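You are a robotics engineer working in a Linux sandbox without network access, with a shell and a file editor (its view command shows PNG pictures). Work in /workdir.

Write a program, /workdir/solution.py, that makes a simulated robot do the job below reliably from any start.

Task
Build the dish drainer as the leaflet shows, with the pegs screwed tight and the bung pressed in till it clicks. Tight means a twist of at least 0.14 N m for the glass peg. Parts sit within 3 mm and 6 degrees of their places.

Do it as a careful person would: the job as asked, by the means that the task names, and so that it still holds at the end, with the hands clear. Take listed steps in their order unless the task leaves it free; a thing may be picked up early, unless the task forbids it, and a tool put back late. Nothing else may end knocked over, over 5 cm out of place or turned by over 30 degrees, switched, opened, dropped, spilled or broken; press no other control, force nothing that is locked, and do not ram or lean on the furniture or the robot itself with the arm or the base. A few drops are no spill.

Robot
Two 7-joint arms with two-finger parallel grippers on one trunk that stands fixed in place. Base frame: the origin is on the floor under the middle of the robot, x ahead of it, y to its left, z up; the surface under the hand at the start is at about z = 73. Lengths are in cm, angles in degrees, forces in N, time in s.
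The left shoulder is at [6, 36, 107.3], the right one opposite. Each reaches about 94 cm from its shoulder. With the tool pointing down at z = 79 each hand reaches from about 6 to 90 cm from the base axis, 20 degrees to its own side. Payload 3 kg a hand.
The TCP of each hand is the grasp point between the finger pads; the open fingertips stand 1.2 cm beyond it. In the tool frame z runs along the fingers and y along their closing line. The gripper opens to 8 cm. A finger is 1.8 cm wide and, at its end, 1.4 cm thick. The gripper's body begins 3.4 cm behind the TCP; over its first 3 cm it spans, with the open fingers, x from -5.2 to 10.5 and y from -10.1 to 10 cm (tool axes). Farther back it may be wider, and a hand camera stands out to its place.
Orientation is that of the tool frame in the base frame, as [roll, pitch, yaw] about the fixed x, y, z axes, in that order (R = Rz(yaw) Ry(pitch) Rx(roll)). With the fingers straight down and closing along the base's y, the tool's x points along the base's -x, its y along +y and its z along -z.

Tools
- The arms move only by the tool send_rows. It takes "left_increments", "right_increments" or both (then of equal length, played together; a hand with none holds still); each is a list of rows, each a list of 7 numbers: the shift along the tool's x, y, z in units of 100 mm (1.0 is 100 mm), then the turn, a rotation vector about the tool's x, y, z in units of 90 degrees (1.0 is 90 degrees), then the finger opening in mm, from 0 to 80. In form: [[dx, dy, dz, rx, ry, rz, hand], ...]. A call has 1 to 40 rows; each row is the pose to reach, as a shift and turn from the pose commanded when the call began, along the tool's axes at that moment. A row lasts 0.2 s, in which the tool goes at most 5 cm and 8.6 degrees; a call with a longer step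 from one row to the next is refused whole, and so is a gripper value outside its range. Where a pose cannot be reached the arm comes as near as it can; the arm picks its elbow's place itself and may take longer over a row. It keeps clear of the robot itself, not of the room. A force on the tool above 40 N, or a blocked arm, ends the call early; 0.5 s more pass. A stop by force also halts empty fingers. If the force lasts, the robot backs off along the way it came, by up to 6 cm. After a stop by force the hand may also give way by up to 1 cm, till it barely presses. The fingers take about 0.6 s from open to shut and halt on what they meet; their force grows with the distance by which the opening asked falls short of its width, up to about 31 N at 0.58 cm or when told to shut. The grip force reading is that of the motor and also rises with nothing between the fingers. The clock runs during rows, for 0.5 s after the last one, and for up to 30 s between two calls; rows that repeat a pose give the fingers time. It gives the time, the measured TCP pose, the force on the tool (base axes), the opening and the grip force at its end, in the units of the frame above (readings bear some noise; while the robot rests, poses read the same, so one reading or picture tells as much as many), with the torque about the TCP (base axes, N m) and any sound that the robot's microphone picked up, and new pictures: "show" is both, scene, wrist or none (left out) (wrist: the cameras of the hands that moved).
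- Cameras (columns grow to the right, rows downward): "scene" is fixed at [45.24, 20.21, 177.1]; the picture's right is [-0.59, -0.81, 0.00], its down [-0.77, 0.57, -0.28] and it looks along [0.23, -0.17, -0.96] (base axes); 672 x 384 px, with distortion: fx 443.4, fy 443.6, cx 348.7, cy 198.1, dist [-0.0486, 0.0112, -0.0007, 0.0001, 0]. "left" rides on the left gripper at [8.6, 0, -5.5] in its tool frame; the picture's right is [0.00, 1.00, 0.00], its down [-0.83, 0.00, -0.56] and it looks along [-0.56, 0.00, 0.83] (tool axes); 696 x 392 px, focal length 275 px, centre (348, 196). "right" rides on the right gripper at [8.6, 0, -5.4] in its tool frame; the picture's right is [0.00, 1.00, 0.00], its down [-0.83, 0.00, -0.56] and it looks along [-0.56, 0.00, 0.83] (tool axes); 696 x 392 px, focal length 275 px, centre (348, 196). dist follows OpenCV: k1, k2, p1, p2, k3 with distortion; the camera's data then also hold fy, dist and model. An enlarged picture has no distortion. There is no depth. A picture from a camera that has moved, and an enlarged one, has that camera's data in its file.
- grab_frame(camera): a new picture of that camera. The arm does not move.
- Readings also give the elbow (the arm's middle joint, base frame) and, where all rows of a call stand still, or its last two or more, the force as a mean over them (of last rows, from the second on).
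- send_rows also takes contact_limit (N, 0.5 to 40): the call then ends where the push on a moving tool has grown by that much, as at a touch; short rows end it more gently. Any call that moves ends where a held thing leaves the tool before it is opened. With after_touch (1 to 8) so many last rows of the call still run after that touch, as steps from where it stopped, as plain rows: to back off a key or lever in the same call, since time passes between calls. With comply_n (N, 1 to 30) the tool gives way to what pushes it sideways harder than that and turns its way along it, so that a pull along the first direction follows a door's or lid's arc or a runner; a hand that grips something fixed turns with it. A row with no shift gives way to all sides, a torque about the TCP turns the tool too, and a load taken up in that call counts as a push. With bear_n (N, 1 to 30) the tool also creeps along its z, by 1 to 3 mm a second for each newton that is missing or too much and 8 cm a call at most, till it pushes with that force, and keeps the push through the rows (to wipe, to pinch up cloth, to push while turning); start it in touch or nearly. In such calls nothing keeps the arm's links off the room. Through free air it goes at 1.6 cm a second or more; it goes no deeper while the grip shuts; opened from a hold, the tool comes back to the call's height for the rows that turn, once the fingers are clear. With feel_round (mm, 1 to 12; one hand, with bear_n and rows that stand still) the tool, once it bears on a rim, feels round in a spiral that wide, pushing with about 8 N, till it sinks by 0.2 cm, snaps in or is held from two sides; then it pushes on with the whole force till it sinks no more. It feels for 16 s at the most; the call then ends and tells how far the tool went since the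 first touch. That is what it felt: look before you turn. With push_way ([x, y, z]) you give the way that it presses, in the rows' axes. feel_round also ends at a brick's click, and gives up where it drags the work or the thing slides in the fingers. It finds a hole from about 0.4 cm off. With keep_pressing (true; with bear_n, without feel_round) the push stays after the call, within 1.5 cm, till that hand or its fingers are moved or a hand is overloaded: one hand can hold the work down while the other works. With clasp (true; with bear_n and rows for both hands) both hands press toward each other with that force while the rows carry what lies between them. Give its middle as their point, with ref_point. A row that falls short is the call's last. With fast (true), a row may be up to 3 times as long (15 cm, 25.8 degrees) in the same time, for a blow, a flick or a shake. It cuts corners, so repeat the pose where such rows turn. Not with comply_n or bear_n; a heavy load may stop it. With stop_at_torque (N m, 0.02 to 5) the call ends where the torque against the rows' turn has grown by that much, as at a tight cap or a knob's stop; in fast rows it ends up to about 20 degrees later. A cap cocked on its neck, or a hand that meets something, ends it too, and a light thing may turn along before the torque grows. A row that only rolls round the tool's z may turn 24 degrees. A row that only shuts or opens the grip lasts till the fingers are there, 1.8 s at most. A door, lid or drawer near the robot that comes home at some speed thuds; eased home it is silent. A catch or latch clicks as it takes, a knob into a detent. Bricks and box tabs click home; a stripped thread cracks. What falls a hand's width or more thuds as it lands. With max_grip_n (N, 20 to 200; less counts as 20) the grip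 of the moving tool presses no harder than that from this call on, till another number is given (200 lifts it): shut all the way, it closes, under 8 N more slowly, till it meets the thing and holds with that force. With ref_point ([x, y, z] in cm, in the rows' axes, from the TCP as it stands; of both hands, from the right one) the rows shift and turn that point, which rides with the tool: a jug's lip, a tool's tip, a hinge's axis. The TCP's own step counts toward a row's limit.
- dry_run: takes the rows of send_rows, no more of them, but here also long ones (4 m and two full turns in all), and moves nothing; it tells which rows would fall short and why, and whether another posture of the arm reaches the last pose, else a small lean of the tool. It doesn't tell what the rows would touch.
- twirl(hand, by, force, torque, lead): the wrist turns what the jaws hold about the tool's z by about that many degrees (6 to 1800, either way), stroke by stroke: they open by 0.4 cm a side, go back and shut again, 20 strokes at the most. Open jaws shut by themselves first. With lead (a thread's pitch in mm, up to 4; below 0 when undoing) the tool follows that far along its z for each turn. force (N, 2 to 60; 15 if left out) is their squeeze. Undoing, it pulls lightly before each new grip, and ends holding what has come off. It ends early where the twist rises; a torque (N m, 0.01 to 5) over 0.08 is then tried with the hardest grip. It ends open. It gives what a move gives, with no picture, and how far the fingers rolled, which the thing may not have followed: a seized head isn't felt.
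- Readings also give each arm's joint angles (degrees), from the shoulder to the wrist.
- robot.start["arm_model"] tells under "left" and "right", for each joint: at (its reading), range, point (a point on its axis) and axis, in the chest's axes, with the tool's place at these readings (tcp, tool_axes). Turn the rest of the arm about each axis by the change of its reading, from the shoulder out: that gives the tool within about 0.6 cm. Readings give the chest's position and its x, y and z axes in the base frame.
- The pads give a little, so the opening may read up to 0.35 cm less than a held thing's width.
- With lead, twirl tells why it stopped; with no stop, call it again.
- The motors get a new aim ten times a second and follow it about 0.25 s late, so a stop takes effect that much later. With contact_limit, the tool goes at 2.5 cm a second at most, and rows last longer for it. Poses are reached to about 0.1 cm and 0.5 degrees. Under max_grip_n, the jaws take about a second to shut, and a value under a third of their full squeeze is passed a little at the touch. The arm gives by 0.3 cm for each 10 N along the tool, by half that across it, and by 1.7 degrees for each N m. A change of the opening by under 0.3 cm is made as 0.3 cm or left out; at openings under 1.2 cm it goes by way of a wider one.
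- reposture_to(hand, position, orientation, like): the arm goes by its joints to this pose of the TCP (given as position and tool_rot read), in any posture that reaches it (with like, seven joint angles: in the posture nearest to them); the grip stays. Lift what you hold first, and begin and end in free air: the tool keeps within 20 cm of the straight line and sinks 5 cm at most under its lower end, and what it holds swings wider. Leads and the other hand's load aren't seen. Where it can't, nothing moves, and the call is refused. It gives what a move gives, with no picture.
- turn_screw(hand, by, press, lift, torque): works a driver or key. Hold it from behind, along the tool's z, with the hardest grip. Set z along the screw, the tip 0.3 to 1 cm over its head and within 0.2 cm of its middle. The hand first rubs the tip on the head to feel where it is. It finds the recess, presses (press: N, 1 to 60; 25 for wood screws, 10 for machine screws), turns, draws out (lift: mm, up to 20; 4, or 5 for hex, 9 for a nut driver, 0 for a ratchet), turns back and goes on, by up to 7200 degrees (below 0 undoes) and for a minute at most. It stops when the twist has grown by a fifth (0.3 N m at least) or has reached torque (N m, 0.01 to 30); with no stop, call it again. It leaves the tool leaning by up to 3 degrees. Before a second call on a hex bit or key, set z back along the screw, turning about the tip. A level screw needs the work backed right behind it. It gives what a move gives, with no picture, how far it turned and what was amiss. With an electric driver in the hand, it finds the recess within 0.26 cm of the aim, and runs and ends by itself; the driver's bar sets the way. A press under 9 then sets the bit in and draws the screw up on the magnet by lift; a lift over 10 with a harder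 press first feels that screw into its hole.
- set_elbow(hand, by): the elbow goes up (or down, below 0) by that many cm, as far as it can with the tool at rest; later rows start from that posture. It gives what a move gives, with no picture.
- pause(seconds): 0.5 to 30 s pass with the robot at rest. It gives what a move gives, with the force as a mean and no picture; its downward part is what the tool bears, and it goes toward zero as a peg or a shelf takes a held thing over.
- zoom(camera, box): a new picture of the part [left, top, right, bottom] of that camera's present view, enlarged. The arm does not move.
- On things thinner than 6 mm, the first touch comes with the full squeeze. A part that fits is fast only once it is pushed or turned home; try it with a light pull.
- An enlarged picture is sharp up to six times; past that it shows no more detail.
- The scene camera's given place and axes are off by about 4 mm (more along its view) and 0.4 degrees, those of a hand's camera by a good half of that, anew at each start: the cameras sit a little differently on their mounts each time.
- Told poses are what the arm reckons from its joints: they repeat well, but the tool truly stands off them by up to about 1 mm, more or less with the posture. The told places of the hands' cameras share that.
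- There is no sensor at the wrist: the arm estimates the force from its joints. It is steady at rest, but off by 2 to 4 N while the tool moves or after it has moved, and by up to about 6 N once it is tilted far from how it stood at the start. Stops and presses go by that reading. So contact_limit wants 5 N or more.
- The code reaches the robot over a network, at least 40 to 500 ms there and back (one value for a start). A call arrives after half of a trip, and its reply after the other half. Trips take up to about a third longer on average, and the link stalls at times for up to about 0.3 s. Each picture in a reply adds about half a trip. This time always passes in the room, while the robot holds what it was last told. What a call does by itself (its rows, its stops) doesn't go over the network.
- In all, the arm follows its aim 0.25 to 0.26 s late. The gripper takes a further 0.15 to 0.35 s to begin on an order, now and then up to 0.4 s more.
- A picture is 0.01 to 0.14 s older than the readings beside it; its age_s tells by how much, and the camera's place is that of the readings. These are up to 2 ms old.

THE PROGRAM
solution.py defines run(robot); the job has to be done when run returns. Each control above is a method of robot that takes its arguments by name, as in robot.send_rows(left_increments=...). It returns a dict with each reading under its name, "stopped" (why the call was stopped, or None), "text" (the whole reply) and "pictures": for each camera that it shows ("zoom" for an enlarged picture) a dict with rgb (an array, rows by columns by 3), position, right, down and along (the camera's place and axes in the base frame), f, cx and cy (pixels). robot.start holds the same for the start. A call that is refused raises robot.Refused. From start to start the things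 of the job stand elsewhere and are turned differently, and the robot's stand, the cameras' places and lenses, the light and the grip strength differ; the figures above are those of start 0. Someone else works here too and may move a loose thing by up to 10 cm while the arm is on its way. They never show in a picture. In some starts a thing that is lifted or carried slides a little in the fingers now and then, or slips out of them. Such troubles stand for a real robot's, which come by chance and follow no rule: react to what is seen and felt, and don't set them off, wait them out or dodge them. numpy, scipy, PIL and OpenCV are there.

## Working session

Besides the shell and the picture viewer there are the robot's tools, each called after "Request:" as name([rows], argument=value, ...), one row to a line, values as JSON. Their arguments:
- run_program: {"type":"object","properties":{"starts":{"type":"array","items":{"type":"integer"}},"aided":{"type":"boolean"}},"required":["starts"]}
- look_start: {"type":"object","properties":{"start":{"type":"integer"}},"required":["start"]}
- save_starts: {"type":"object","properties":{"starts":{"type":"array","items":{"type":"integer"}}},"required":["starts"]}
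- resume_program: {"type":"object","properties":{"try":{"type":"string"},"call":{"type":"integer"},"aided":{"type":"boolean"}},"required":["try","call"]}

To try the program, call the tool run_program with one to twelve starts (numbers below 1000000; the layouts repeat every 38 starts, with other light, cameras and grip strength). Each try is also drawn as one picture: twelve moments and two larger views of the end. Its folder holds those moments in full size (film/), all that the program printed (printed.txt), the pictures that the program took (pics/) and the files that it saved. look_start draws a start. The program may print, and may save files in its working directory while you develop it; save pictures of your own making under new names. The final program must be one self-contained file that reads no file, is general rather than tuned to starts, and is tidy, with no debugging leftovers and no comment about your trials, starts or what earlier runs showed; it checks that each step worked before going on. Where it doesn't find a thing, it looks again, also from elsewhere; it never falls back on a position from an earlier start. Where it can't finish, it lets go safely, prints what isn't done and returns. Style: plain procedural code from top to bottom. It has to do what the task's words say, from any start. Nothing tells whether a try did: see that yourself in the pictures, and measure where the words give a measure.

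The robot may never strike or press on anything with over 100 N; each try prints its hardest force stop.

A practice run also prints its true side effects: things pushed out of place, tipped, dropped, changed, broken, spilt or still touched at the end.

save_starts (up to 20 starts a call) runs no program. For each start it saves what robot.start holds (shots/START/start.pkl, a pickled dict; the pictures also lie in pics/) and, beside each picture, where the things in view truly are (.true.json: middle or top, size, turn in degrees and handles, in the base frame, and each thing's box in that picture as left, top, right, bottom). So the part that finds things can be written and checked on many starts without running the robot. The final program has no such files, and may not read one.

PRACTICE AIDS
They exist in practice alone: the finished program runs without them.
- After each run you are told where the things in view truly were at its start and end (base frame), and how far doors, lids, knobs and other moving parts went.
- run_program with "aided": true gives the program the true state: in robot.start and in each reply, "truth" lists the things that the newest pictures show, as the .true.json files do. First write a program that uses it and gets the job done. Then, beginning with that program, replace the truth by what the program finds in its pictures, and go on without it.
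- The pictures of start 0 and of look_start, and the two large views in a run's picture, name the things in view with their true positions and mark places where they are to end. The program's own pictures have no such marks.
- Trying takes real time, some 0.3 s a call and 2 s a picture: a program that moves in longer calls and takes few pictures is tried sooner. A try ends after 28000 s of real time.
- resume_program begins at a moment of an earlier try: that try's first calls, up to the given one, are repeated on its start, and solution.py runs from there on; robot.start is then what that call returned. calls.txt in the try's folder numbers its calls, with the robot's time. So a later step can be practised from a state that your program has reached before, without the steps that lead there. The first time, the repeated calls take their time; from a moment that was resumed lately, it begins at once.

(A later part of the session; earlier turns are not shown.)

```bash
cd /workdir && cat src/10_head.py src/15_parts.py src/20_vision.py
```

```text
"""Builds the dish drainer: rails, pegs, hoops, bung, cutlery holder, divider.

Lengths are in cm, angles in degrees, poses are 4 x 4 matrices in the robot's base frame.
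"""
import itertools
import re

import cv2
import numpy as np
from scipy.spatial.transform import Rotation

HANDS = ("left", "right")
UP = np.array([0.0, 0.0, 1.0])
S = {}  # the robot, its last readings and what is known of the things on the table


# ---------------------------------------------------------------- poses

def turn(axis, degrees):
    T = np.eye(4)
    axis = np.eye(3)["xyz".index(axis)] if isinstance(axis, str) else axis
    T[:3, :3] = Rotation.from_rotvec(np.radians(degrees) * axis).as_matrix()
    return T


def shift(x, y, z):
    T = np.eye(4)
    T[:3, 3] = x, y, z
    return T


def inv(T):
    out = np.eye(4)
    out[:3, :3] = T[:3, :3].T
    out[:3, 3] = -T[:3, :3].T @ T[:3, 3]
    return out


def carry(T, points):
    return np.asarray(points, float) @ T[:3, :3].T + T[:3, 3]


def nudge(x):
    """The pose of a shift x[:3] and a rotation vector x[3:]."""
    T = shift(*x[:3])
    T[:3, :3] = Rotation.from_rotvec(np.radians(x[3:6])).as_matrix()
    return T


def as_six(T):
    return np.r_[T[:3, 3], Rotation.from_matrix(T[:3, :3]).as_rotvec(degrees=True)]


def unit(v):
    return v / (np.linalg.norm(v, axis=-1, keepdims=True) + 1e-12)


def angle(a, b):
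    return np.degrees(np.arccos(np.clip(unit(a) @ unit(b), -1, 1)))


def heading(v):
    return np.degrees(np.arctan2(v[1], v[0]))


def wrap(degrees):
    return (degrees + 180) % 360 - 180


DOWN = turn("y", 180)  # the tool pointing down, its camera on the robot's side


# ---------------------------------------------------------------- shapes, as convex sets of corners

def block(xs, ys, zs):
    return np.array(list(itertools.product(xs, ys, zs)), float)


def circle(radius, z, n=32):
    a = np.linspace(0, 2 * np.pi, n, endpoint=False)
    return np.c_[radius * np.cos(a), radius * np.sin(a), np.full(n, z)]


def lathe(*profile):
    return np.vstack([circle(radius, z) for radius, z in profile])


def rounded(half_x, half_y, radius, z):
    a = np.radians(np.add.outer([0, 90, 180, 270], np.linspace(0, 90, 6)))
    x = np.array([[1], [-1], [-1], [1]]) * (half_x - radius) + radius * np.cos(a)
    y = np.array([[1], [1], [-1], [-1]]) * (half_y - radius) + radius * np.sin(a)
    return np.c_[x.ravel(), y.ravel(), np.full(x.size, z)]




# ---------------------------------------------------------------- the kit
# A part's frame has z up as it is fitted, and its origin in the middle of its underside. The base's frame
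# has x toward the leaflet and y toward the hoops; its origin lies on the parts board. The board's frame is
# where the base stood at first.

BOARD_THICKNESS, TRAY_FLOOR = 1.0, 0.6
STUD_X, STUD_Y, STUD_TOP, BOSS_TOP = 5.5, (-6.8, 13.8), 4.5, 1.6
RAIL_TOP = BOSS_TOP + 2.0
HOOP_HOLES = (-6.4, -3.2, 0.0, 3.2, 6.4)
DRAIN = (-5.8, -12.2, 1.57)
FRAME = (2.82, -11.98)
BOARD = block((-14, 16), (-38, 38), (-BOARD_THICKNESS, 0))
TABLE = block((-43, 38), (-60, 60), (-BOARD_THICKNESS,))
WALL_Y = -63.0

DRAIN_RIM = (circle(0.72, DRAIN[2]) + (DRAIN[0], DRAIN[1], 0), UP, "hole")
FRAME_RIM = (rounded(4.33, 2.92, 0.01, 1.75) + (*FRAME, 0), UP, "hole")
BASE = {"pieces": [(np.vstack([rounded(9.5, 16.0, 1.38, z) for z in (0.53, 1.73)]), "white")], "rims": [DRAIN_RIM]}


def walls(x, y, half_x, half_y, thickness, top):
    xs, ys = x + np.array([-half_x, half_x]), y + np.array([-half_y, half_y])
    return ([block((a, a - np.sign(a - x) * thickness), ys, (0, top)) for a in xs]
            + [block(xs, (b, b - np.sign(b - y) * thickness), (0, top)) for b in ys])


TRAY = block((-9.5, 9.5), (-16, 16), (0, TRAY_FLOOR))
ON_BASE = (
    walls(0, 0, 9.5, 16.0, 0.5, 1.75) + walls(*FRAME, 4.65, 3.25, 0.3, 1.75)
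    + [lathe((1.3, 0), (1.3, DRAIN[2])) + (DRAIN[0], DRAIN[1], 0)]
    + [lathe((radius, 0), (radius, top)) + (x, y, 0) for x in (STUD_X, -STUD_X) for y in STUD_Y
       for radius, top in ((0.9, BOSS_TOP), (0.3, STUD_TOP))])
STANDS = {"hoop": [block((x - 1.0, x + 1.0), (19.5, 36.5), (0, 2.0)) for x in (2.5, 13.5)],
          "divider": [block((-8.3, -6.3), (19.8, 25.8), (0, 2.6))],
          "bung": [lathe((1.3, 0), (1.3, 0.9)) + (12.8, -33.5, 0)]}
ON_BOARD = (
    sum(STANDS.values(), [])
    # the pins on which the pegs stand
    + [lathe((0.2, 0), (0.2, 0.6)) + (-10.5 + 5.8 * k, -33.5, 0) for k in range(4)]
    # the leaflet, which leans back, and the wall
    + [block((x, 40), (-22, 22), (0, 1.55 * (x - 17.5))) for x in np.arange(18.3, 36)]
    + [block((-70, 60), (WALL_Y - 20, WALL_Y + 1), (0, 45))])


def hoop_pieces(half=5.5, height=8.23, bend=2.0, rod=0.285):
    path = [(half, 0.0, 0.0)] + [(half - bend + bend * np.cos(a), height - bend + bend * np.sin(a), a)
                                 for a in np.radians(np.linspace(0, 90, 5))]
    path += [(-x, z, np.pi - a) for x, z, a in path[::-1]]
    ring = circle(rod, 0, 12)
    rings = [np.c_[x + ring[:, 0] * np.cos(a), ring[:, 1], z + ring[:, 0] * np.sin(a)] for x, z, a in path]
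    return [(np.vstack(rings[i:i + 2]), "dark") for i in range(len(rings) - 1)]


def rail_holes():
    top = [(circle(0.32, 2.0) + (x, 0, 0), UP, "hole") for x in HOOP_HOLES + (-10.3, 10.3)]
    return top + [(circle(0.32, 0.0) + (x, 0, 0), -UP, "hole") for x in (-10.3, 10.3)]


# rests: the turns from upright in which the part stays put; twins: how many turns about z look alike
UPRIGHT, FLIPPED = np.eye(4), turn("x", 180)
KIT = {
    "rail": {"count": 2, "twins": 2, "rests": [UPRIGHT, turn("x", 90), FLIPPED, turn("y", -90)], "rims": rail_holes(),
             "pieces": [(block((-11.5, 11.5), (-1.1, 1.1), (0, 2.0)), "wood")]},
    "peg": {"count": 4, "twins": 24, "rests": [UPRIGHT, turn("y", 90)],
            "rims": [(circle(0.8, 8.6), UP, "crease")],
            "pieces": [(lathe((0.8, 0), (0.9, 0.9), (0.9, 7.2)), "wood"),
                       (lathe((0.92, 7.2), (0.92, 8.3), (0.8, 8.6)), "mint")]},
    "hoop": {"count": 5, "twins": 2, "rests": [UPRIGHT, turn("x", 90)], "pieces": hoop_pieces()},
    "bung": {"count": 1, "twins": 24, "rests": [UPRIGHT, turn("y", 90), FLIPPED],
             "rims": [(circle(1.04, 2.2), UP, "crease"), (circle(0.58, 0), -UP, "crease")],
             "pieces": [(lathe((0.58, 0), (0.69, 0.12), (0.69, 0.8)), "orange"),
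                        (lathe((1.2, 0.8), (1.2, 2.0), (1.04, 2.2)), "orange")]},
    "holder": {"count": 1, "twins": 2, "rests": [UPRIGHT, turn("x", 90), turn("y", 90), FLIPPED],
               "rims": [(rounded(3.93, 2.54, 0.38, 9.0), UP, "hole")],
               "pieces": [(np.vstack([rounded(4.17, 2.8, 0.66, z) for z in (0, 9.0)]), "green")]},
    "divider": {"count": 1, "twins": 2, "rests": [UPRIGHT, turn("x", 90)],
                "pieces": [(block((-2.45, 2.45), (-0.2, 0.2), (0, 10.4)), "pale")]},
}

# Where a part may be gripped: the point between the pads, the closing line, the part's width there, the fingers'
# opening, their widest slant from the part's z, how many places on the pad may serve, and the grip's cost.
HOLDS = {
    "rail": ([((s, 0, 1.2), "y", 2.2, 3.6, 38, 2, (s / 3.5) ** 2) for s in np.arange(-9, 9.1, 1.5)]
             + [((s, 0, 1.0), closing, width, width + 1.4, 180, 3, 6 + s / 2)
                for s in (0, 10) for closing, width in (("y", 2.2), ("z", 2.0))]),
    "peg": [((0, 0, 7.2), "y", 1.8, 3.2, 90, 3, 0), ((0, 0, 4.3), "y", 1.8, 3.2, 90, 3, 4)],
    "hoop": ([((s, 0, 8.23), "y", 0.57, 2.0, 38, 1, s ** 2 / 2) for s in (-2, -1, 0, 1, 2)]
             + [((s, 0, 5.2), "x", 0.57, 2.0, 90, 9, 5) for s in (-5.5, 5.5)]),
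    "bung": [((0, 0, 1.4), "y", 2.4, 3.6, 180, 7, 0), ((0, 0, 1.4), "y", 2.4, 3.0, 135, 9, 4),
             ((0, 0, 1.1), "z", 2.2, 3.4, 0, 3, 1)],
    "holder": ([((s, 0, 8.1), "y", 5.6, 7.2, 90, 2, abs(s) / 2) for s in (-3, -1.5, 0, 1.5, 3)]
               + [((s, 0, 0.9), "y", 5.6, 7.2, 180, 1, 3) for s in (-3, 0, 3)]
               + [((s, y, 8.1), "x", 0.3, 2.0, 53, 1, 4) for s in (-4.06, 4.06) for y in (-1.0, 1.0)]),
    "divider": ([((0, 0, 9.9), "x", 4.9, 6.3, 90, 9, 0)]
                + [((s, 0, 9.8), "y", 0.4, 2.0, 53, 2, 4 + abs(s) / 2) for s in (-1.5, 0, 1.5)]),
}


def corners_of(kind):
    return np.vstack([corners for corners, _ in KIT[kind]["pieces"]])


def middle_of(kind):
    return (corners_of(kind).min(0) + corners_of(kind).max(0)) / 2


def pieces_of(part):
    return [carry(part["pose"], corners) for corners, _ in KIT[part["kind"]]["pieces"]]


def centre_of(part):
    return carry(part["pose"], middle_of(part["kind"]))


def resting(kind, rest, x, y, level):
    """The pose of a part that lies turned by `rest` on that level, with its middle over (x, y)."""
    T = rest @ shift(*-middle_of(kind))
    return shift(x, y, level - carry(T, corners_of(kind))[:, 2].min()) @ T
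# ---------------------------------------------------------------- pictures

# hue of each material against white, as log red/green and log blue/green, and the spread of each
HUES = {"wood": (0.32, -0.50, 0.20, 0.20), "mint": (-0.30, -0.18, 0.10, 0.10), "green": (-0.42, -0.27, 0.19, 0.19),
        "orange": (0.75, -0.80, 0.24, 0.50), "board": (-0.14, 0.10, 0.07, 0.07), "white": (0.0, 0.0, 0.08, 0.08)}


def camera_pose(picture):
    T = shift(*picture["position"])
    T[:3, :3] = Rotation.from_matrix(np.c_[picture["right"], picture["down"], picture["along"]]).as_matrix()
    return T


def make_view(hand, picture, width):
    """A picture together with the tool pose and finger opening at which it was taken."""
    return {"hand": hand, "rgb": picture["rgb"].astype(np.float32), "f": picture["f"], "width": width,
            "centre": np.array([picture["cx"], picture["cy"]]) - 0.5,
            "tool": camera_pose(picture) @ inv(S["told_mount"][hand])}


def eye(view):
    return view["tool"] @ S["mount"][view["hand"]]


def project(view, points, camera=None):
    q = carry(inv(eye(view) if camera is None else camera), points)
    return view["centre"] + view["f"] * q[..., :2] / np.maximum(q[..., 2:], 0.5)


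def on_level(view, pixels, z):
    """Where the rays through these pixels meet the level z."""
    camera = eye(view)
    flat = (np.asarray(pixels, float) - view["centre"]) / view["f"]
    rays = np.concatenate([flat, np.ones_like(flat[..., :1])], -1) @ camera[:3, :3].T
    return camera[:3, 3] + rays * (z - camera[2, 3]) / np.minimum(rays[..., 2:], -1e-3)


def white_level(rgb):
    """The colour of the table top, the largest bright area above the fingers."""
    pixels = rgb[:260].reshape(-1, 3).astype(float) + 2
    return np.median(pixels[pixels.sum(1) > np.percentile(pixels.sum(1), 75)], axis=0)


def likeness(hand, rgb, material):
    """How much these colours look like the material, from 0 to 1."""
    c = (rgb + 2) / S["white"][hand]
    level = c[..., 1]
    red, blue = np.log(c[..., 0] / level), np.log(c[..., 2] / level)
    if material == "dark":
        return np.clip((0.45 - c.max(-1)) / 0.15, 0, 1) * np.exp(-(np.hypot(red, blue) / 0.25) ** 4)
    a, b, spread_a, spread_b = HUES[material]
    like = np.exp(-0.7 * np.hypot((red - a) / spread_a, (blue - b) / spread_b) ** 4)
    if material == "white":
        like = like * np.clip((level - 0.3) / 0.15, 0, 1)
    return like


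def mask_of(view, material):
    if material not in view:
        rgb = cv2.GaussianBlur(view["rgb"], (0, 0), 0.8)
        view[material] = likeness(view["hand"], rgb, material)
        if material == "dark":  # a rod is darker than what lies on both sides of it, a shadow is not
            around = cv2.morphologyEx(rgb.sum(2), cv2.MORPH_CLOSE, np.ones((int(view["f"] / 40) * 2 + 1,) * 2))
            view[material] *= np.clip((0.8 - rgb.sum(2) / (around + 1)) / 0.2, 0, 1)
    return view[material]


def hull_of(view, corners):
    pixels = project(view, corners).astype(np.float32)
    order = cv2.convexHull(pixels, returnPoints=False).ravel()
    return pixels[order], order


def paint(view, pieces, grow=0):
    """The pixels that these convex pieces cover."""
    canvas = np.zeros(view["rgb"].shape[:2], np.uint8)
    for corners in pieces:
        if carry(inv(eye(view)), corners)[:, 2].max() > 1:
            cv2.fillConvexPoly(canvas, np.round(hull_of(view, corners)[0] * 4).astype(np.int32), 1, shift=2)
    return cv2.dilate(canvas, np.ones((2 * grow + 1,) * 2, np.uint8)) if grow else canvas


def sample(image, pixels, fill=0):
    pixels = np.asarray(pixels, np.float32)
    out = cv2.remap(image, pixels.reshape(len(pixels), -1, 2), None, cv2.INTER_LINEAR,
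                    borderMode=cv2.BORDER_CONSTANT, borderValue=fill)
    return out.reshape(pixels.shape[:-1] + image.shape[2:])


def finger_pieces(width):
    """Pads, finger ends and finger roots, in the tool's frame."""
    pieces = []
    for side in (-1, 1):
        def slab(y0, y1, z):
            return block((-0.9, 0.9), (side * (width / 2 + y0), side * (width / 2 + y1)), (z,))
        pieces += [np.vstack([slab(0.05, 1.4, 1.2), slab(0.05, 1.4, -0.6)]),
                   np.vstack([slab(0.8, 1.5, -0.6), slab(1.5, 3.0, -3.4)])]
    return pieces


def hidden_mask(view, others=(), grow=4):
    fingers = [carry(view["tool"], piece) for piece in finger_pieces(view["width"])]
    return paint(view, fingers + list(others), grow)


# ---------------------------------------------------------------- fitting shapes to edges

def walk(view, T, starts, ends, inside, gap=7.0):
    """Points about `gap` pixels apart along segments, with their normals away from the pixel `inside`."""
    a, b = project(view, carry(T, starts)), project(view, carry(T, ends))
    length = np.minimum(np.linalg.norm(b - a, axis=1), 3000) + 1e-9
    reached = np.r_[0, np.cumsum(length)]
    at = np.arange(gap / 2, reached[-1], gap)
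    k = np.searchsorted(reached, at) - 1
    share = ((at - reached[k]) / length[k])[:, None]
    depth_a, depth_b = (np.maximum(carry(inv(eye(view)) @ T, p[k])[:, 2:], 0.5) for p in (starts, ends))
    share = share * depth_a / (share * depth_a + (1 - share) * depth_b)
    normals = unit((b - a)[k] @ np.array([[0, 1], [-1, 0]]))
    normals *= np.sign(np.sum(normals * (a[k] - inside), axis=1))[:, None]
    return starts[k] + share * (ends[k] - starts[k]), normals


def outline(view, shape, T, hidden):
    """The shape's visible outline and the rims of its holes: (points, normals, material) in groups."""
    groups = []
    pieces = [carry(T, corners) for corners, _ in shape["pieces"]]
    distances = [np.linalg.norm(piece.mean(0) - eye(view)[:3, 3]) for piece in pieces]
    for i, (corners, material) in enumerate(shape["pieces"]):
        if material is None:
            continue
        hull, order = hull_of(view, pieces[i])
        points, normals = walk(view, T, corners[order], corners[np.roll(order, -1)], hull.mean(0))
        if len(points):
            covered = paint(view, [pieces[j] for j, (_, its) in enumerate(shape["pieces"])
                                   if j != i and (its == material or distances[j] < distances[i])])
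            keep = sample(covered, project(view, carry(T, points)) + 2.5 * normals) == 0
            groups.append((points[keep], normals[keep], material))
    for rim, facing, material in shape.get("rims", ()):
        if unit(eye(view)[:3, 3] - carry(T, rim.mean(0))) @ T[:3, :3] @ facing > 0.3:
            middle = project(view, carry(T, rim.mean(0)))
            groups.append(walk(view, T, rim, np.roll(rim, -1, 0), middle, 4.0) + (material,))
    visible = []
    for points, normals, material in groups:
        if len(points):
            world = carry(T, points)
            pixels = project(view, world)
            keep = (sample(hidden, pixels, 1) == 0) & (carry(inv(eye(view)), world)[:, 2] > 2)
            keep &= np.all((pixels > 5) & (pixels < np.array(hidden.shape[::-1]) - 6), axis=1)
            if material == "white":  # it shows against the board, not against the table
                behind = carry(inv(S["board"]), on_level(view, pixels + 4 * normals, S["board"][2, 3]))
                keep &= np.all((behind > BOARD.min(0))[:, :2] & (behind < BOARD.max(0))[:, :2], axis=1)
            if keep.any():
                visible.append((points[keep], normals[keep], material))
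    return visible


def find_edges(view, pixels, normals, material, reach):
    """Offsets along the normals to the edge that has the material on its inner side; nan where there is none."""
    steps = np.arange(-reach - 3, reach + 3.01, 0.5)
    across = normals @ np.array([[0, 1], [-1, 0]])
    grid = (pixels[:, None, None] + steps[:, None, None] * normals[:, None, None]
            + np.array([-1.5, 0, 1.5])[:, None] * across[:, None, None])
    colours = sample(view["rgb"], np.clip(grid, 0, np.array(view["rgb"].shape[1::-1]) - 1)).mean(2)
    inner, outer = colours[:, :-12], colours[:, 12:]
    rise = np.sum((colours[:, 8:-4] - colours[:, 4:-8]) * unit(outer - inner), -1)
    brighter = np.log((outer.sum(-1) + 9) / (inner.sum(-1) + 9))
    if material == "hole":
        gate = np.clip(brighter / 0.15, 0, 1)
    elif material == "dark":
        gate = np.clip(brighter / 0.15, 0, 1) * likeness(view["hand"], inner, "dark")
    elif material == "white":
        gate = np.clip(-brighter / 0.15, 0, 1) * likeness(view["hand"], inner, "white")
    elif material == "crease":
        gate = 1.0
    elif material == "pale":
        gate = likeness(view["hand"], inner, "white")
    else:
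        gate = likeness(view["hand"], inner, material) * (1 - 0.8 * likeness(view["hand"], outer, material))
    strength = rise * gate / S["white"][view["hand"]][1]
    rows = np.arange(len(pixels))
    best = np.argmax(strength * np.exp(-0.5 * (steps[6:-6] / reach) ** 2), axis=1)
    found = strength[rows, best] > 0.03
    for _ in range(3):
        best = np.clip(best, 1, rise.shape[1] - 2)
        best = best - 1 + np.argmax([rise[rows, best - 1], rise[rows, best], rise[rows, best + 1]], axis=0)
    found &= (best > 0) & (best < rise.shape[1] - 1)
    best = np.clip(best, 1, rise.shape[1] - 2)
    low, peak, high = rise[rows, best - 1], rise[rows, best], rise[rows, best + 1]
    vertex = np.clip(0.5 * (high - low) / np.maximum(2 * peak - low - high, 1e-6), -1, 1)
    return np.where(found, steps[6:-6][best] + 0.5 * vertex, np.nan)


def match(view, groups, T, reach):
    """Pairs outline points with edges: (points, normals, the edges' places along the normals)."""
    points, normals, places = [np.zeros((0, 3))], [np.zeros((0, 2))], [np.zeros(0)]
    for p, n, material in groups:
        pixels = project(view, carry(T, p))
        points.append(p)
        normals.append(n)
        places.append(np.sum(pixels * n, 1) + find_edges(view, pixels, n, material, reach))
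    return np.vstack(points), np.vstack(normals), np.concatenate(places)


def misses(view, pairs, T, camera=None):
    points, normals, places = pairs
    return np.sum(project(view, carry(T, points), camera) * normals, 1) - places


def solve(errors, x, spread, scale):
    """Robust least squares on pixel errors, with x drawn toward zero by its spread."""
    for _ in range(3):
        r = errors(x)
        seen = np.isfinite(r)
        J = np.stack([(errors(x + 1e-3 * e) - r)[seen] / 1e-3 for e in np.eye(len(x))], 1)
        weights = 1 / (1 + (r[seen] / scale) ** 2) ** 2
        x = x - np.linalg.solve(J.T * weights @ J + np.diag(spread ** -2.0),
                                J.T @ (weights * r[seen]) + x / spread ** 2)
    return x


def fit(shape, T, views, spread, play=0.5, pivot=None, others=()):
    """Moves the pose T, by about `play` at most, till the shape's edges lie on those in the views.

    `spread` is how far it may shift along and turn about the axes of `pivot`. Returns the pose and the
    share of the outline that found its edge."""
    pivot = shift(*T[:3, 3]) if pivot is None else pivot
    spread = np.maximum(spread, 1e-4)
    hidden = [hidden_mask(view, others) for view in views]

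    def posed(x):
        return pivot @ nudge(x) @ inv(pivot) @ T

    def errors(x):
        return np.concatenate([misses(view, p, posed(x)) for view, p in zip(views, pairs)])

    x = np.zeros(6)
    scale = np.mean([view["f"] / np.linalg.norm(eye(view)[:3, 3] - pivot[:3, 3]) for view in views])
    for share in (1.0, 1.0, 0.5, 0.25, 0.0, 0.0):
        reach = round(max(3, max(share * play, 0.08) * scale))
        pairs = [match(view, outline(view, shape, posed(x), mask), posed(x), reach)
                 for view, mask in zip(views, hidden)]
        x = solve(errors, x, spread, 0.5 * reach)
    last = errors(x)
    for view, p in zip(views, pairs): draw(view, p, posed(x))  # dbg
    return posed(x), np.sum(np.abs(last) < max(1.2, 0.065 * scale)) / max(len(last), 15)
```

```bash
cd /workdir && cat src/30_motion.py src/35_room.py src/40_look.py
```

```text
# ---------------------------------------------------------------- moving

UPPER_ARM, FOREARM = 32.66, 39.28
PARK = np.array([53, 43, 29])  # where a hand waits: ahead of the robot, aside of the board's middle, above it


def side_of(hand):
    return 1 if hand == "left" else -1


def other(hand):
    return HANDS[hand == "left"]


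def reading(hand, name):
    return np.array(S["reply"][hand + "_" + name])


def tool(hand):
    T = shift(*reading(hand, "position"))
    T[:3, :3] = Rotation.from_euler("xyz", reading(hand, "tool_rot"), degrees=True).as_matrix()
    return T


def facing(position, yaw=0, lean=0):
    """A tool pose; with lean above 0 the fingers point away from the camera's side."""
    return shift(*position) @ turn("z", yaw) @ turn("y", -lean) @ DOWN


def raised(T, by):
    return shift(0, 0, by) @ T


def posture(hand, T):
    """The arm, elbow up, at tool poses T: the wrist from the shoulder, the forearm's direction, the wrist's
    bend, and its roll from the middle of its range."""
    z = T[..., :3, 2]
    flange = T[..., :3, 3] - 20.7 * z - S["shoulder"][hand]
    forearm = flange
    for _ in range(3):
        outward = unit(forearm - z * np.sum(forearm * z, -1, keepdims=True))
        wrist = flange - 8.8 * outward
        span = np.linalg.norm(wrist, axis=-1)
        dip = np.arccos(np.clip((span ** 2 + FOREARM ** 2 - UPPER_ARM ** 2) / (2 * span * FOREARM), -1, 1))
        slope = (np.arcsin(wrist[..., 2] / span) - dip - np.radians(12.1))[..., None]
        forearm = unit(wrist * (1, 1, 0)) * np.cos(slope) + UP * np.sin(slope)
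    bend = np.degrees(np.arccos(np.clip(np.sum(forearm * z, -1), -1, 1)))
    bend *= np.sign(np.sum(outward * np.cross(np.cross(forearm, UP), z), -1))
    roll = np.degrees(np.arctan2(-np.sum(outward * T[..., :3, 1], -1), -np.sum(outward * T[..., :3, 0], -1)))
    return wrist, forearm, bend, wrap(roll + 45 * side_of(hand))


def strain(hand, T):
    """What it costs the arm to hold the tool at T; infinite where it can't."""
    wrist, _, bend, roll = posture(hand, T)
    span = np.linalg.norm(wrist, axis=-1)
    sideways = np.sum(T[..., :3, 2] * np.cross(UP, unit(wrist * (1, 1, 0))), -1)
    # the elbow swings out to the side from which the tool leans
    along = (span ** 2 + UPPER_ARM ** 2 - FOREARM ** 2) / (2 * span)
    swing = np.sqrt(np.maximum(UPPER_ARM ** 2 - along ** 2, 0)) * sideways
    elbow_y = S["shoulder"][hand][1] + (along * wrist[..., 1] - swing * wrist[..., 0]) / span
    cost = (np.maximum(span - 68, 0) ** 2 / 3 + np.maximum(30 - bend, 0) / 8 + np.abs(swing) / 10
            + np.abs(roll - 45 * side_of(hand)) / 200 + np.maximum(np.abs(roll) - 125, 0) / 15)
    fine = (span < 71.2) & (span > 28) & (bend > 12) & (np.abs(roll) < 148)
    fine &= elbow_y > S["board"][1, 3] + WALL_Y + 15
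    for back in (0, 20.7):  # it keeps off the other hand's waiting place
        fine &= side_of(hand) * (T[..., 1, 3] - back * T[..., 1, 2] - S["board"][1, 3]) > 22 - PARK[1]
    return np.where(fine, cost, np.inf)


def lean_and_yaw(hand, T):
    """Splits a tool pose into its lean, as a rotation vector, and its yaw within the wrist's range."""
    lean = unit(np.cross(-UP, T[:3, 2])) * angle(-UP, T[:3, 2])
    yaw = heading((inv(nudge(np.r_[0, 0, 0, lean])) @ T @ DOWN)[:3, 0])
    about = heading(T[:3, 3] - S["shoulder"][hand]) + posture(hand, T)[3] - 45 * side_of(hand)
    return np.r_[T[:3, 3], lean, about + wrap(yaw - about)]


def line(hand, start, end, step=4.0, swing=7.0):
    """Evenly spaced tool poses after `start`, up to `end`."""
    a, b = lean_and_yaw(hand, start), lean_and_yaw(hand, end)
    d = b - a
    n = int(max(np.linalg.norm(d[:3]) / step, (np.linalg.norm(d[3:6]) + abs(d[6])) / swing)) + 1
    return [nudge(x[:6]) @ turn("z", x[6]) @ DOWN for x in a + np.arange(1, n + 1)[:, None] * d / n]


def send(hand, poses, opening=None, **options):
    """Plays tool poses as rows. Returns whether the call ran to its end."""
    if opening is not None:
        S["opening"][hand] = opening
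    start = tool(hand)
    while poses:
        rows = [as_six(inv(start) @ T) for T in poses[:40]]
        rows = list(itertools.takewhile(lambda x: np.linalg.norm(x[3:]) < 160, rows))
        increments = [list(x / (10, 10, 10, 90, 90, 90)) + [10 * S["opening"][hand]] for x in rows]
        S["reply"] = S["robot"].send_rows(**{hand + "_increments": increments}, **options)
        S["clicks"] += "heard: snap" in S["reply"]["text"]
        start, poses = poses[len(rows) - 1], poses[len(rows):]
        told(hand, len(rows), options, start)  # dbg
        if S["reply"]["stopped"]:
            return False
    return True


def move(hand, T, opening=None, step=4.0, **options):
    return send(hand, line(hand, tool(hand), T, step), opening, **options)


def grip(hand, opening):
    send(hand, [tool(hand)], opening)
    return float(reading(hand, "width"))


def ease(hand):
    """Takes the weight off what the hand presses on."""
    if not S["reply"]["stopped"]:
        move(hand, raised(tool(hand), 0.04 * max(reading(hand, "contact_force")[2] - 2, 0)))


def push(hand, force, depth):
    """Goes straight down, by about that depth at the most, till it meets that force."""
    move(hand, raised(tool(hand), -depth - 0.05 * force - 0.2), step=0.12, contact_limit=force)
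    ease(hand)


def tuck(hand):
    """Raises an elbow that has wandered out to one side."""
    left = np.cross(UP, unit(posture(hand, tool(hand))[0] * (1, 1, 0)))
    if abs((reading(hand, "elbow") - S["shoulder"][hand]) @ left) > 4:
        S["reply"] = S["robot"].set_elbow(hand=hand, by=20)
        told(hand, 0, "set_elbow", tool(hand))  # dbg


# ---------------------------------------------------------------- keeping clear of things

CELL, MAP_CORNER = 0.2, np.float32([10, -90])
HAND_BOXES = [  # body, clamp, camera (two), its stalk, flange; in the tool's frame
    ((-3.1, 3.1), (-10.1, 10.1), (-9.9, -3.4)), ((-5.3, -3.1), (-2.6, 2.6), (-9.9, -4.6)),
    ((7.0, 9.7), (-2.0, 2.0), (-8.5, -5.0)), ((9.7, 10.6), (-2.0, 2.0), (-8.5, -5.7)),
    ((3.1, 7.0), (-1.0, 1.0), (-9.0, -6.0)), ((-5.3, 5.3), (-5.3, 5.3), (-20.0, -10.0))]


def skin(box, gap):
    """Points on the faces of a box, but for its rear one."""
    points = block(*[np.linspace(a, b, int(abs(b - a) / gap) + 2) for a, b in box])
    return points[np.any(points == points.max(0), axis=1) | np.any((points == points.min(0))[:, :2], axis=1)]


HAND_SKIN = np.vstack([skin(box, 0.9) for box in HAND_BOXES[:-1]] + [skin(HAND_BOXES[-1], 1.8)])
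JOINT_SKIN = lathe((0, -7), (2, -6.7), (4, -5.7), (5.5, -4.3), (7, 0))[::2]


def hand_points(opening):
    roots = [skin(((-1, 1), (side * (opening / 2 + a), side * (opening / 2 + b)), z), 0.7) for side in (-1, 1)
             for a, b, z in ((0.8, 2.2, (-2.0, -0.6)), (1.2, 3.0, (-3.4, -2.0)))]
    ends = [skin(((-0.9, 0.9), (side * opening / 2, side * (opening / 2 + 1.4)), (-0.6, 1.2)), 0.7) for side in (-1, 1)]
    return np.vstack([HAND_SKIN] + roots + ends)


def filling(kind):
    """Points all through a part, its corners among them."""
    chance = np.random.default_rng(0)
    points = [corners_of(kind)]
    for corners, _ in KIT[kind]["pieces"]:
        a, b = corners[chance.integers(len(corners), size=(2, 600 // len(KIT[kind]["pieces"])))]
        points.append(a + chance.random((len(a), 1)) * (b - a))
    return np.vstack(points)


def relief(pieces, grow=0):
    """A map of heights: the table, the board and the base's floor, and these convex pieces."""
    heights = np.full((600, 900), S["board"][2, 3] - BOARD_THICKNESS, np.float32)
    pieces = [carry(S["board"], BOARD), carry(S["base"], TRAY)] + pieces
    for piece in sorted(pieces, key=lambda corners: corners[:, 2].max()):
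        cells = ((piece[:, :2] - MAP_CORNER) / CELL)[:, ::-1].astype(np.float32)
        cv2.fillConvexPoly(heights, np.round(cv2.convexHull(cells)).astype(np.int32), float(piece[:, 2].max()))
    return cv2.dilate(heights, np.ones((2 * grow + 1,) * 2, np.uint8))


def standing(*without):
    """The parts whose places are known, but for these and those in a hand."""
    return [part for part in S["parts"] if part["pose"] is not None
            and not any(part is gone for gone in without + tuple(S["held"].values()))]


def silhouettes(*without):
    return [piece for part in standing(*without) for piece in pieces_of(part)]


def surroundings(*without, grow=1):
    fixed = [carry(S["base"], piece) for piece in ON_BASE] + [carry(S["board"], piece) for piece in ON_BOARD]
    return relief(fixed + silhouettes(*without), grow)


def level_at(heights, points):
    cells = (np.float32(points[..., :2]) - MAP_CORNER) / np.float32(CELL) + np.float32(0.5)
    return np.take(heights, cells[..., 0].astype(np.int32) * heights.shape[1] + cells[..., 1].astype(np.int32),
                   mode="clip")


def headroom(heights, points):
    return np.min(points[..., 2] - level_at(heights, points), -1)


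def room(hand, T, points, heights):
    """For each tool pose of T, how far the wrist and these points of the tool's frame are above things."""
    wrist, forearm = posture(hand, T)[:2]
    arm = np.concatenate([(S["shoulder"][hand] + wrist - back * forearm)[:, None] + JOINT_SKIN for back in (0, 12)], 1)
    points = np.float32(np.c_[points, np.ones(len(points))].T)
    free = [headroom(heights, (np.float32(T[k:k + 50, :3]) @ points).transpose(0, 2, 1)) for k in range(0, len(T), 50)]
    return np.minimum(headroom(heights, arm), np.concatenate(free))


def travel(hand, target, opening=None, margin=1.5):
    """Goes to the target: up, across and down where something stands in the way."""
    tuck(hand)
    start, part = tool(hand), S["held"].get(hand)
    points = hand_points(max(S["opening"][hand], opening or 0))
    if part:
        points = np.vstack([points, carry(part["in_hand"], filling(part["kind"]))])
    way = np.array([start] + line(hand, start, target, 1.0, 4.0))
    short = margin - room(hand, way, points, surroundings(grow=4))
    stops = [target]
    if short.max() > 0:
        level = min(np.max((way[:, 2, 3] + short)[short > 0]), S["board"][2, 3] + 32)
        stops = [raised(T, max(level - T[2, 3], 0)) for T in (start, target)] + stops
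    poses = []
    for a, b in zip([start] + stops, stops):
        if not np.allclose(a, b):
            poses += line(hand, a, b, *((4.5, 8.0) if part else (7.0, 16.0)))
            poses.append(b)
    return send(hand, poses, opening, **({} if part else {"fast": True}))


def park(hand):
    place = PARK * (1, side_of(hand), 1) + S["board"][:3, 3] * (0, 1, 1)
    if np.linalg.norm(tool(hand)[:3, 3] - place) > 3:
        travel(hand, facing(place))


def bring_in(hand, target, opening=None):
    """Travels with one hand, once the other is out of the way."""
    park(other(hand))
    return travel(hand, target, opening)


# ---------------------------------------------------------------- looking

def snap(hand, box=(0, 0, 696, 392)):
    picture = S["robot"].zoom(camera=hand, box=[int(round(b)) for b in box])["pictures"]["zoom"]
    view = make_view(hand, picture, float(reading(hand, "width")))
    keep(view)  # dbg
    return view


def look(hand, points, most=4.0):
    """A picture that is enlarged, by `most` at the most, to show these points."""
    size = np.array([696, 392])
    whole = {"hand": hand, "tool": tool(hand), "f": S["focal"][hand], "centre": size / 2}
    pixels = np.clip(project(whole, points), 0, size)
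    low, high = pixels.min(0), pixels.max(0)
    half = size / 2 * np.clip(np.max((high - low + 30) / size), 1 / most, 1)
    middle = np.clip((low + high) / 2, half, size - half)
    return snap(hand, np.r_[middle - half, middle + half])


def viewpoint(hand, target, distance, yaw=0, lean=0):
    """The tool pose at which the camera has the target in the middle of its picture."""
    T = facing((0, 0, 0), yaw, lean)
    return shift(*(target - carry(T @ S["mount"][hand], (0, 0, distance)))) @ T


def find_base(view):
    """The base's pose, or None: where a white rim of its size has the blue-grey board all round it."""
    chance = np.random.default_rng(0)
    hidden = hidden_mask(view) > 0
    board, white = mask_of(view, "board"), mask_of(view, "white")
    contrast = np.where(hidden, 0, board - white).astype(np.float32)
    along = np.linspace(0, 1, 8)[:, None, None]
    corners = block((-1, 1), (-1, 1), (1,))[[0, 1, 3, 2]]
    ring = (corners + along * (np.roll(corners, 1, 0) - corners)).reshape(-1, 3)
    points = np.vstack([ring * (10.7, 17.2, 1.2), ring * (8.7, 15.2, 1.2), ring * (4, 10, 1.2)])
    weights = np.repeat([1, -0.7, -0.3], len(ring)) / len(ring)
    x = np.zeros((1, 6))
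    for scale in 0.5 ** np.arange(6):
        x = np.repeat(x, 6000 // len(x), 0)
        x[:, [0, 1, 5]] += chance.uniform(-1, 1, (len(x), 3)) * scale * np.array([14, 14, 25])
        T = S["base"] @ poses_of(UPRIGHT, x)
        pixels = np.clip(project(view, points @ T[:, :3, :3].transpose(0, 2, 1) + T[:, None, :3, 3]), -9, 999)
        x = x[np.argsort(-sample(contrast, pixels) @ weights)[:20]]
    if not S["mapped"]:
        S["board"] = S["base"] @ nudge(x[0])
    T, quality = fit(BASE, S["base"] @ nudge(x[0]), [view], [2, 2, 0.5, 0, 0, 3], 1.2)
    note("find base q%.2f" % quality, as_six(T))  # dbg
    return T if quality > 0.5 else None


def pad_edges(view):
    """The edges of the black finger pads, whose places are known: (points, normals, material) in groups."""
    groups = []
    for side in (-1, 1):
        def at(x, y, z):
            return np.array([[x, side * (view["width"] / 2 + y), z]])
        for start, end, inside in ((at(0.865, 0.94, -0.3), at(0.865, 0.94, 0.7), at(0.865, 0.5, 0)),
                                   (at(-0.7, 0.8, -0.577), at(0.7, 0.8, -0.577), at(0, 0.5, -0.577)),
                                   (at(0.865, 0.35, 0.964), at(0.865, 0.85, 0.964), at(0.865, 0.5, 0)),
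                                   (at(-0.852, 0.35, -0.556), at(-0.852, 0.75, -0.556), at(0, 0.5, -0.577))):
            points, normals = walk(view, view["tool"], start, end, project(view, carry(view["tool"], inside[0])), 5)
            pixels = project(view, carry(view["tool"], points))
            keep = np.all((pixels > 5) & (pixels < np.array(view["rgb"].shape[1::-1]) - 6), axis=1)
            if keep.any():
                groups.append((points[keep], normals[keep], "dark"))
    return groups


def rough_shift(hand, pad_views):
    """The shift of the camera from its told place at which the pads' edges are darker inside than outside."""
    S["mount"][hand] = S["told_mount"][hand]
    shifts = block(*[np.linspace(-most, most, 31) for most in (0.9, 0.9, 1.5)])
    score = -2 * np.sum(shifts ** 2, 1)
    for view in pad_views:
        level = np.log(cv2.GaussianBlur(view["rgb"].sum(2), (0, 0), 2) + 9)
        for points, normals, _ in pad_edges(view):
            pixels = project(view, carry(inv(S["mount"][hand]), points[::3]) - shifts[:, None], np.eye(4))
            inner, outer = (sample(level, pixels + way * normals[::3], np.nan) for way in (-6, 6))
            score += np.nansum(np.clip((outer - inner) / 0.3, -0.5, 1), 1)
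    return shifts[np.argmax(score)]


def calibrate(hand, base_views, pad_views):
    """Finds where the hand's camera truly sits, and the base's pose, from the base's outline and the pads."""
    told, guess = S["told_mount"][hand], S["base"]
    spread = np.r_[[0.5] * 3, [0.4] * 3, 1, 1, 1, 0.03, 0.03, 2, [0.04] * 6 * len(base_views)]
    x = np.r_[rough_shift(hand, pad_views), np.zeros(len(spread) - 3)]

    def base_in(k, x):
        wobble = base_views[k]["tool"] @ nudge(x[12 + 6 * k:18 + 6 * k]) @ inv(base_views[k]["tool"])
        return wobble @ guess @ nudge(x[6:12])

    def errors(x):
        mount = told @ nudge(x[:6])
        return np.concatenate(
            [misses(v, p, base_in(k, x), v["tool"] @ mount) for k, (v, p) in enumerate(zip(base_views, on_base))]
            + [0.5 * misses(v, p, v["tool"], v["tool"] @ mount) for v, p in zip(pad_views, on_pads)])

    for reach in (20, 16, 10, 6, 4, 4, 3, 3):
        S["mount"][hand] = told @ nudge(x[:6])
        on_base = [match(v, outline(v, BASE, base_in(k, x), hidden_mask(v)), base_in(k, x), reach)
                   for k, v in enumerate(base_views)]
        on_pads = [match(v, pad_edges(v), v["tool"], min(reach + 1, 10)) for v in pad_views]
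        x = solve(errors, x, spread, 0.4 * reach)
    S["mount"][hand] = told @ nudge(x[:6])
    note("calibrated", hand, x[:6], "base", as_six(guess @ nudge(x[6:12])), np.mean(np.abs(errors(x)) < 1))  # dbg
    return guess @ nudge(x[6:12]), np.mean(np.abs(errors(x)) < 1)


def learn_camera(hand):
    side = side_of(hand)
    base_views, pad_views = [], []
    for yaw, lean, offset, distance in ((25, 8, 8, 25), (0, 0, 4, 27), (-35, -5, 6, 27)):
        target = carry(S["base"], (0, side * offset, BOSS_TOP))
        bring_in(hand, viewpoint(hand, target, distance, side * yaw, lean), 8.0)
        base_views.append(snap(hand, (80, 45, 616, 347)))
        if yaw == 0:
            pad_views += [snap(hand, (150, 235, 330, 345)), snap(hand, (366, 235, 546, 345))]
    grip(hand, 4.0)
    pad_views.append(snap(hand, (218, 220, 478, 366)))
    return calibrate(hand, base_views, pad_views)


def wake(robot):
    """Takes in the start's readings."""
    S.update(robot=robot, reply=robot.start, opening={}, shoulder={}, told_mount={},
             mount={}, white={}, focal={}, held={}, parts=[], grips={}, clicks=0, mapped=False)
    chest = np.array(robot.start["chest axes"]).T
    for hand in HANDS:
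        picture = robot.start["pictures"][hand]
        S["opening"][hand] = 8.0
        S["shoulder"][hand] = robot.start["chest position"] + chest @ robot.start["arm_model"][hand]["point"][0]
        S["mount"][hand] = S["told_mount"][hand] = inv(tool(hand)) @ camera_pose(picture)
        S["white"][hand], S["focal"][hand] = white_level(picture["rgb"]), picture["f"]
```

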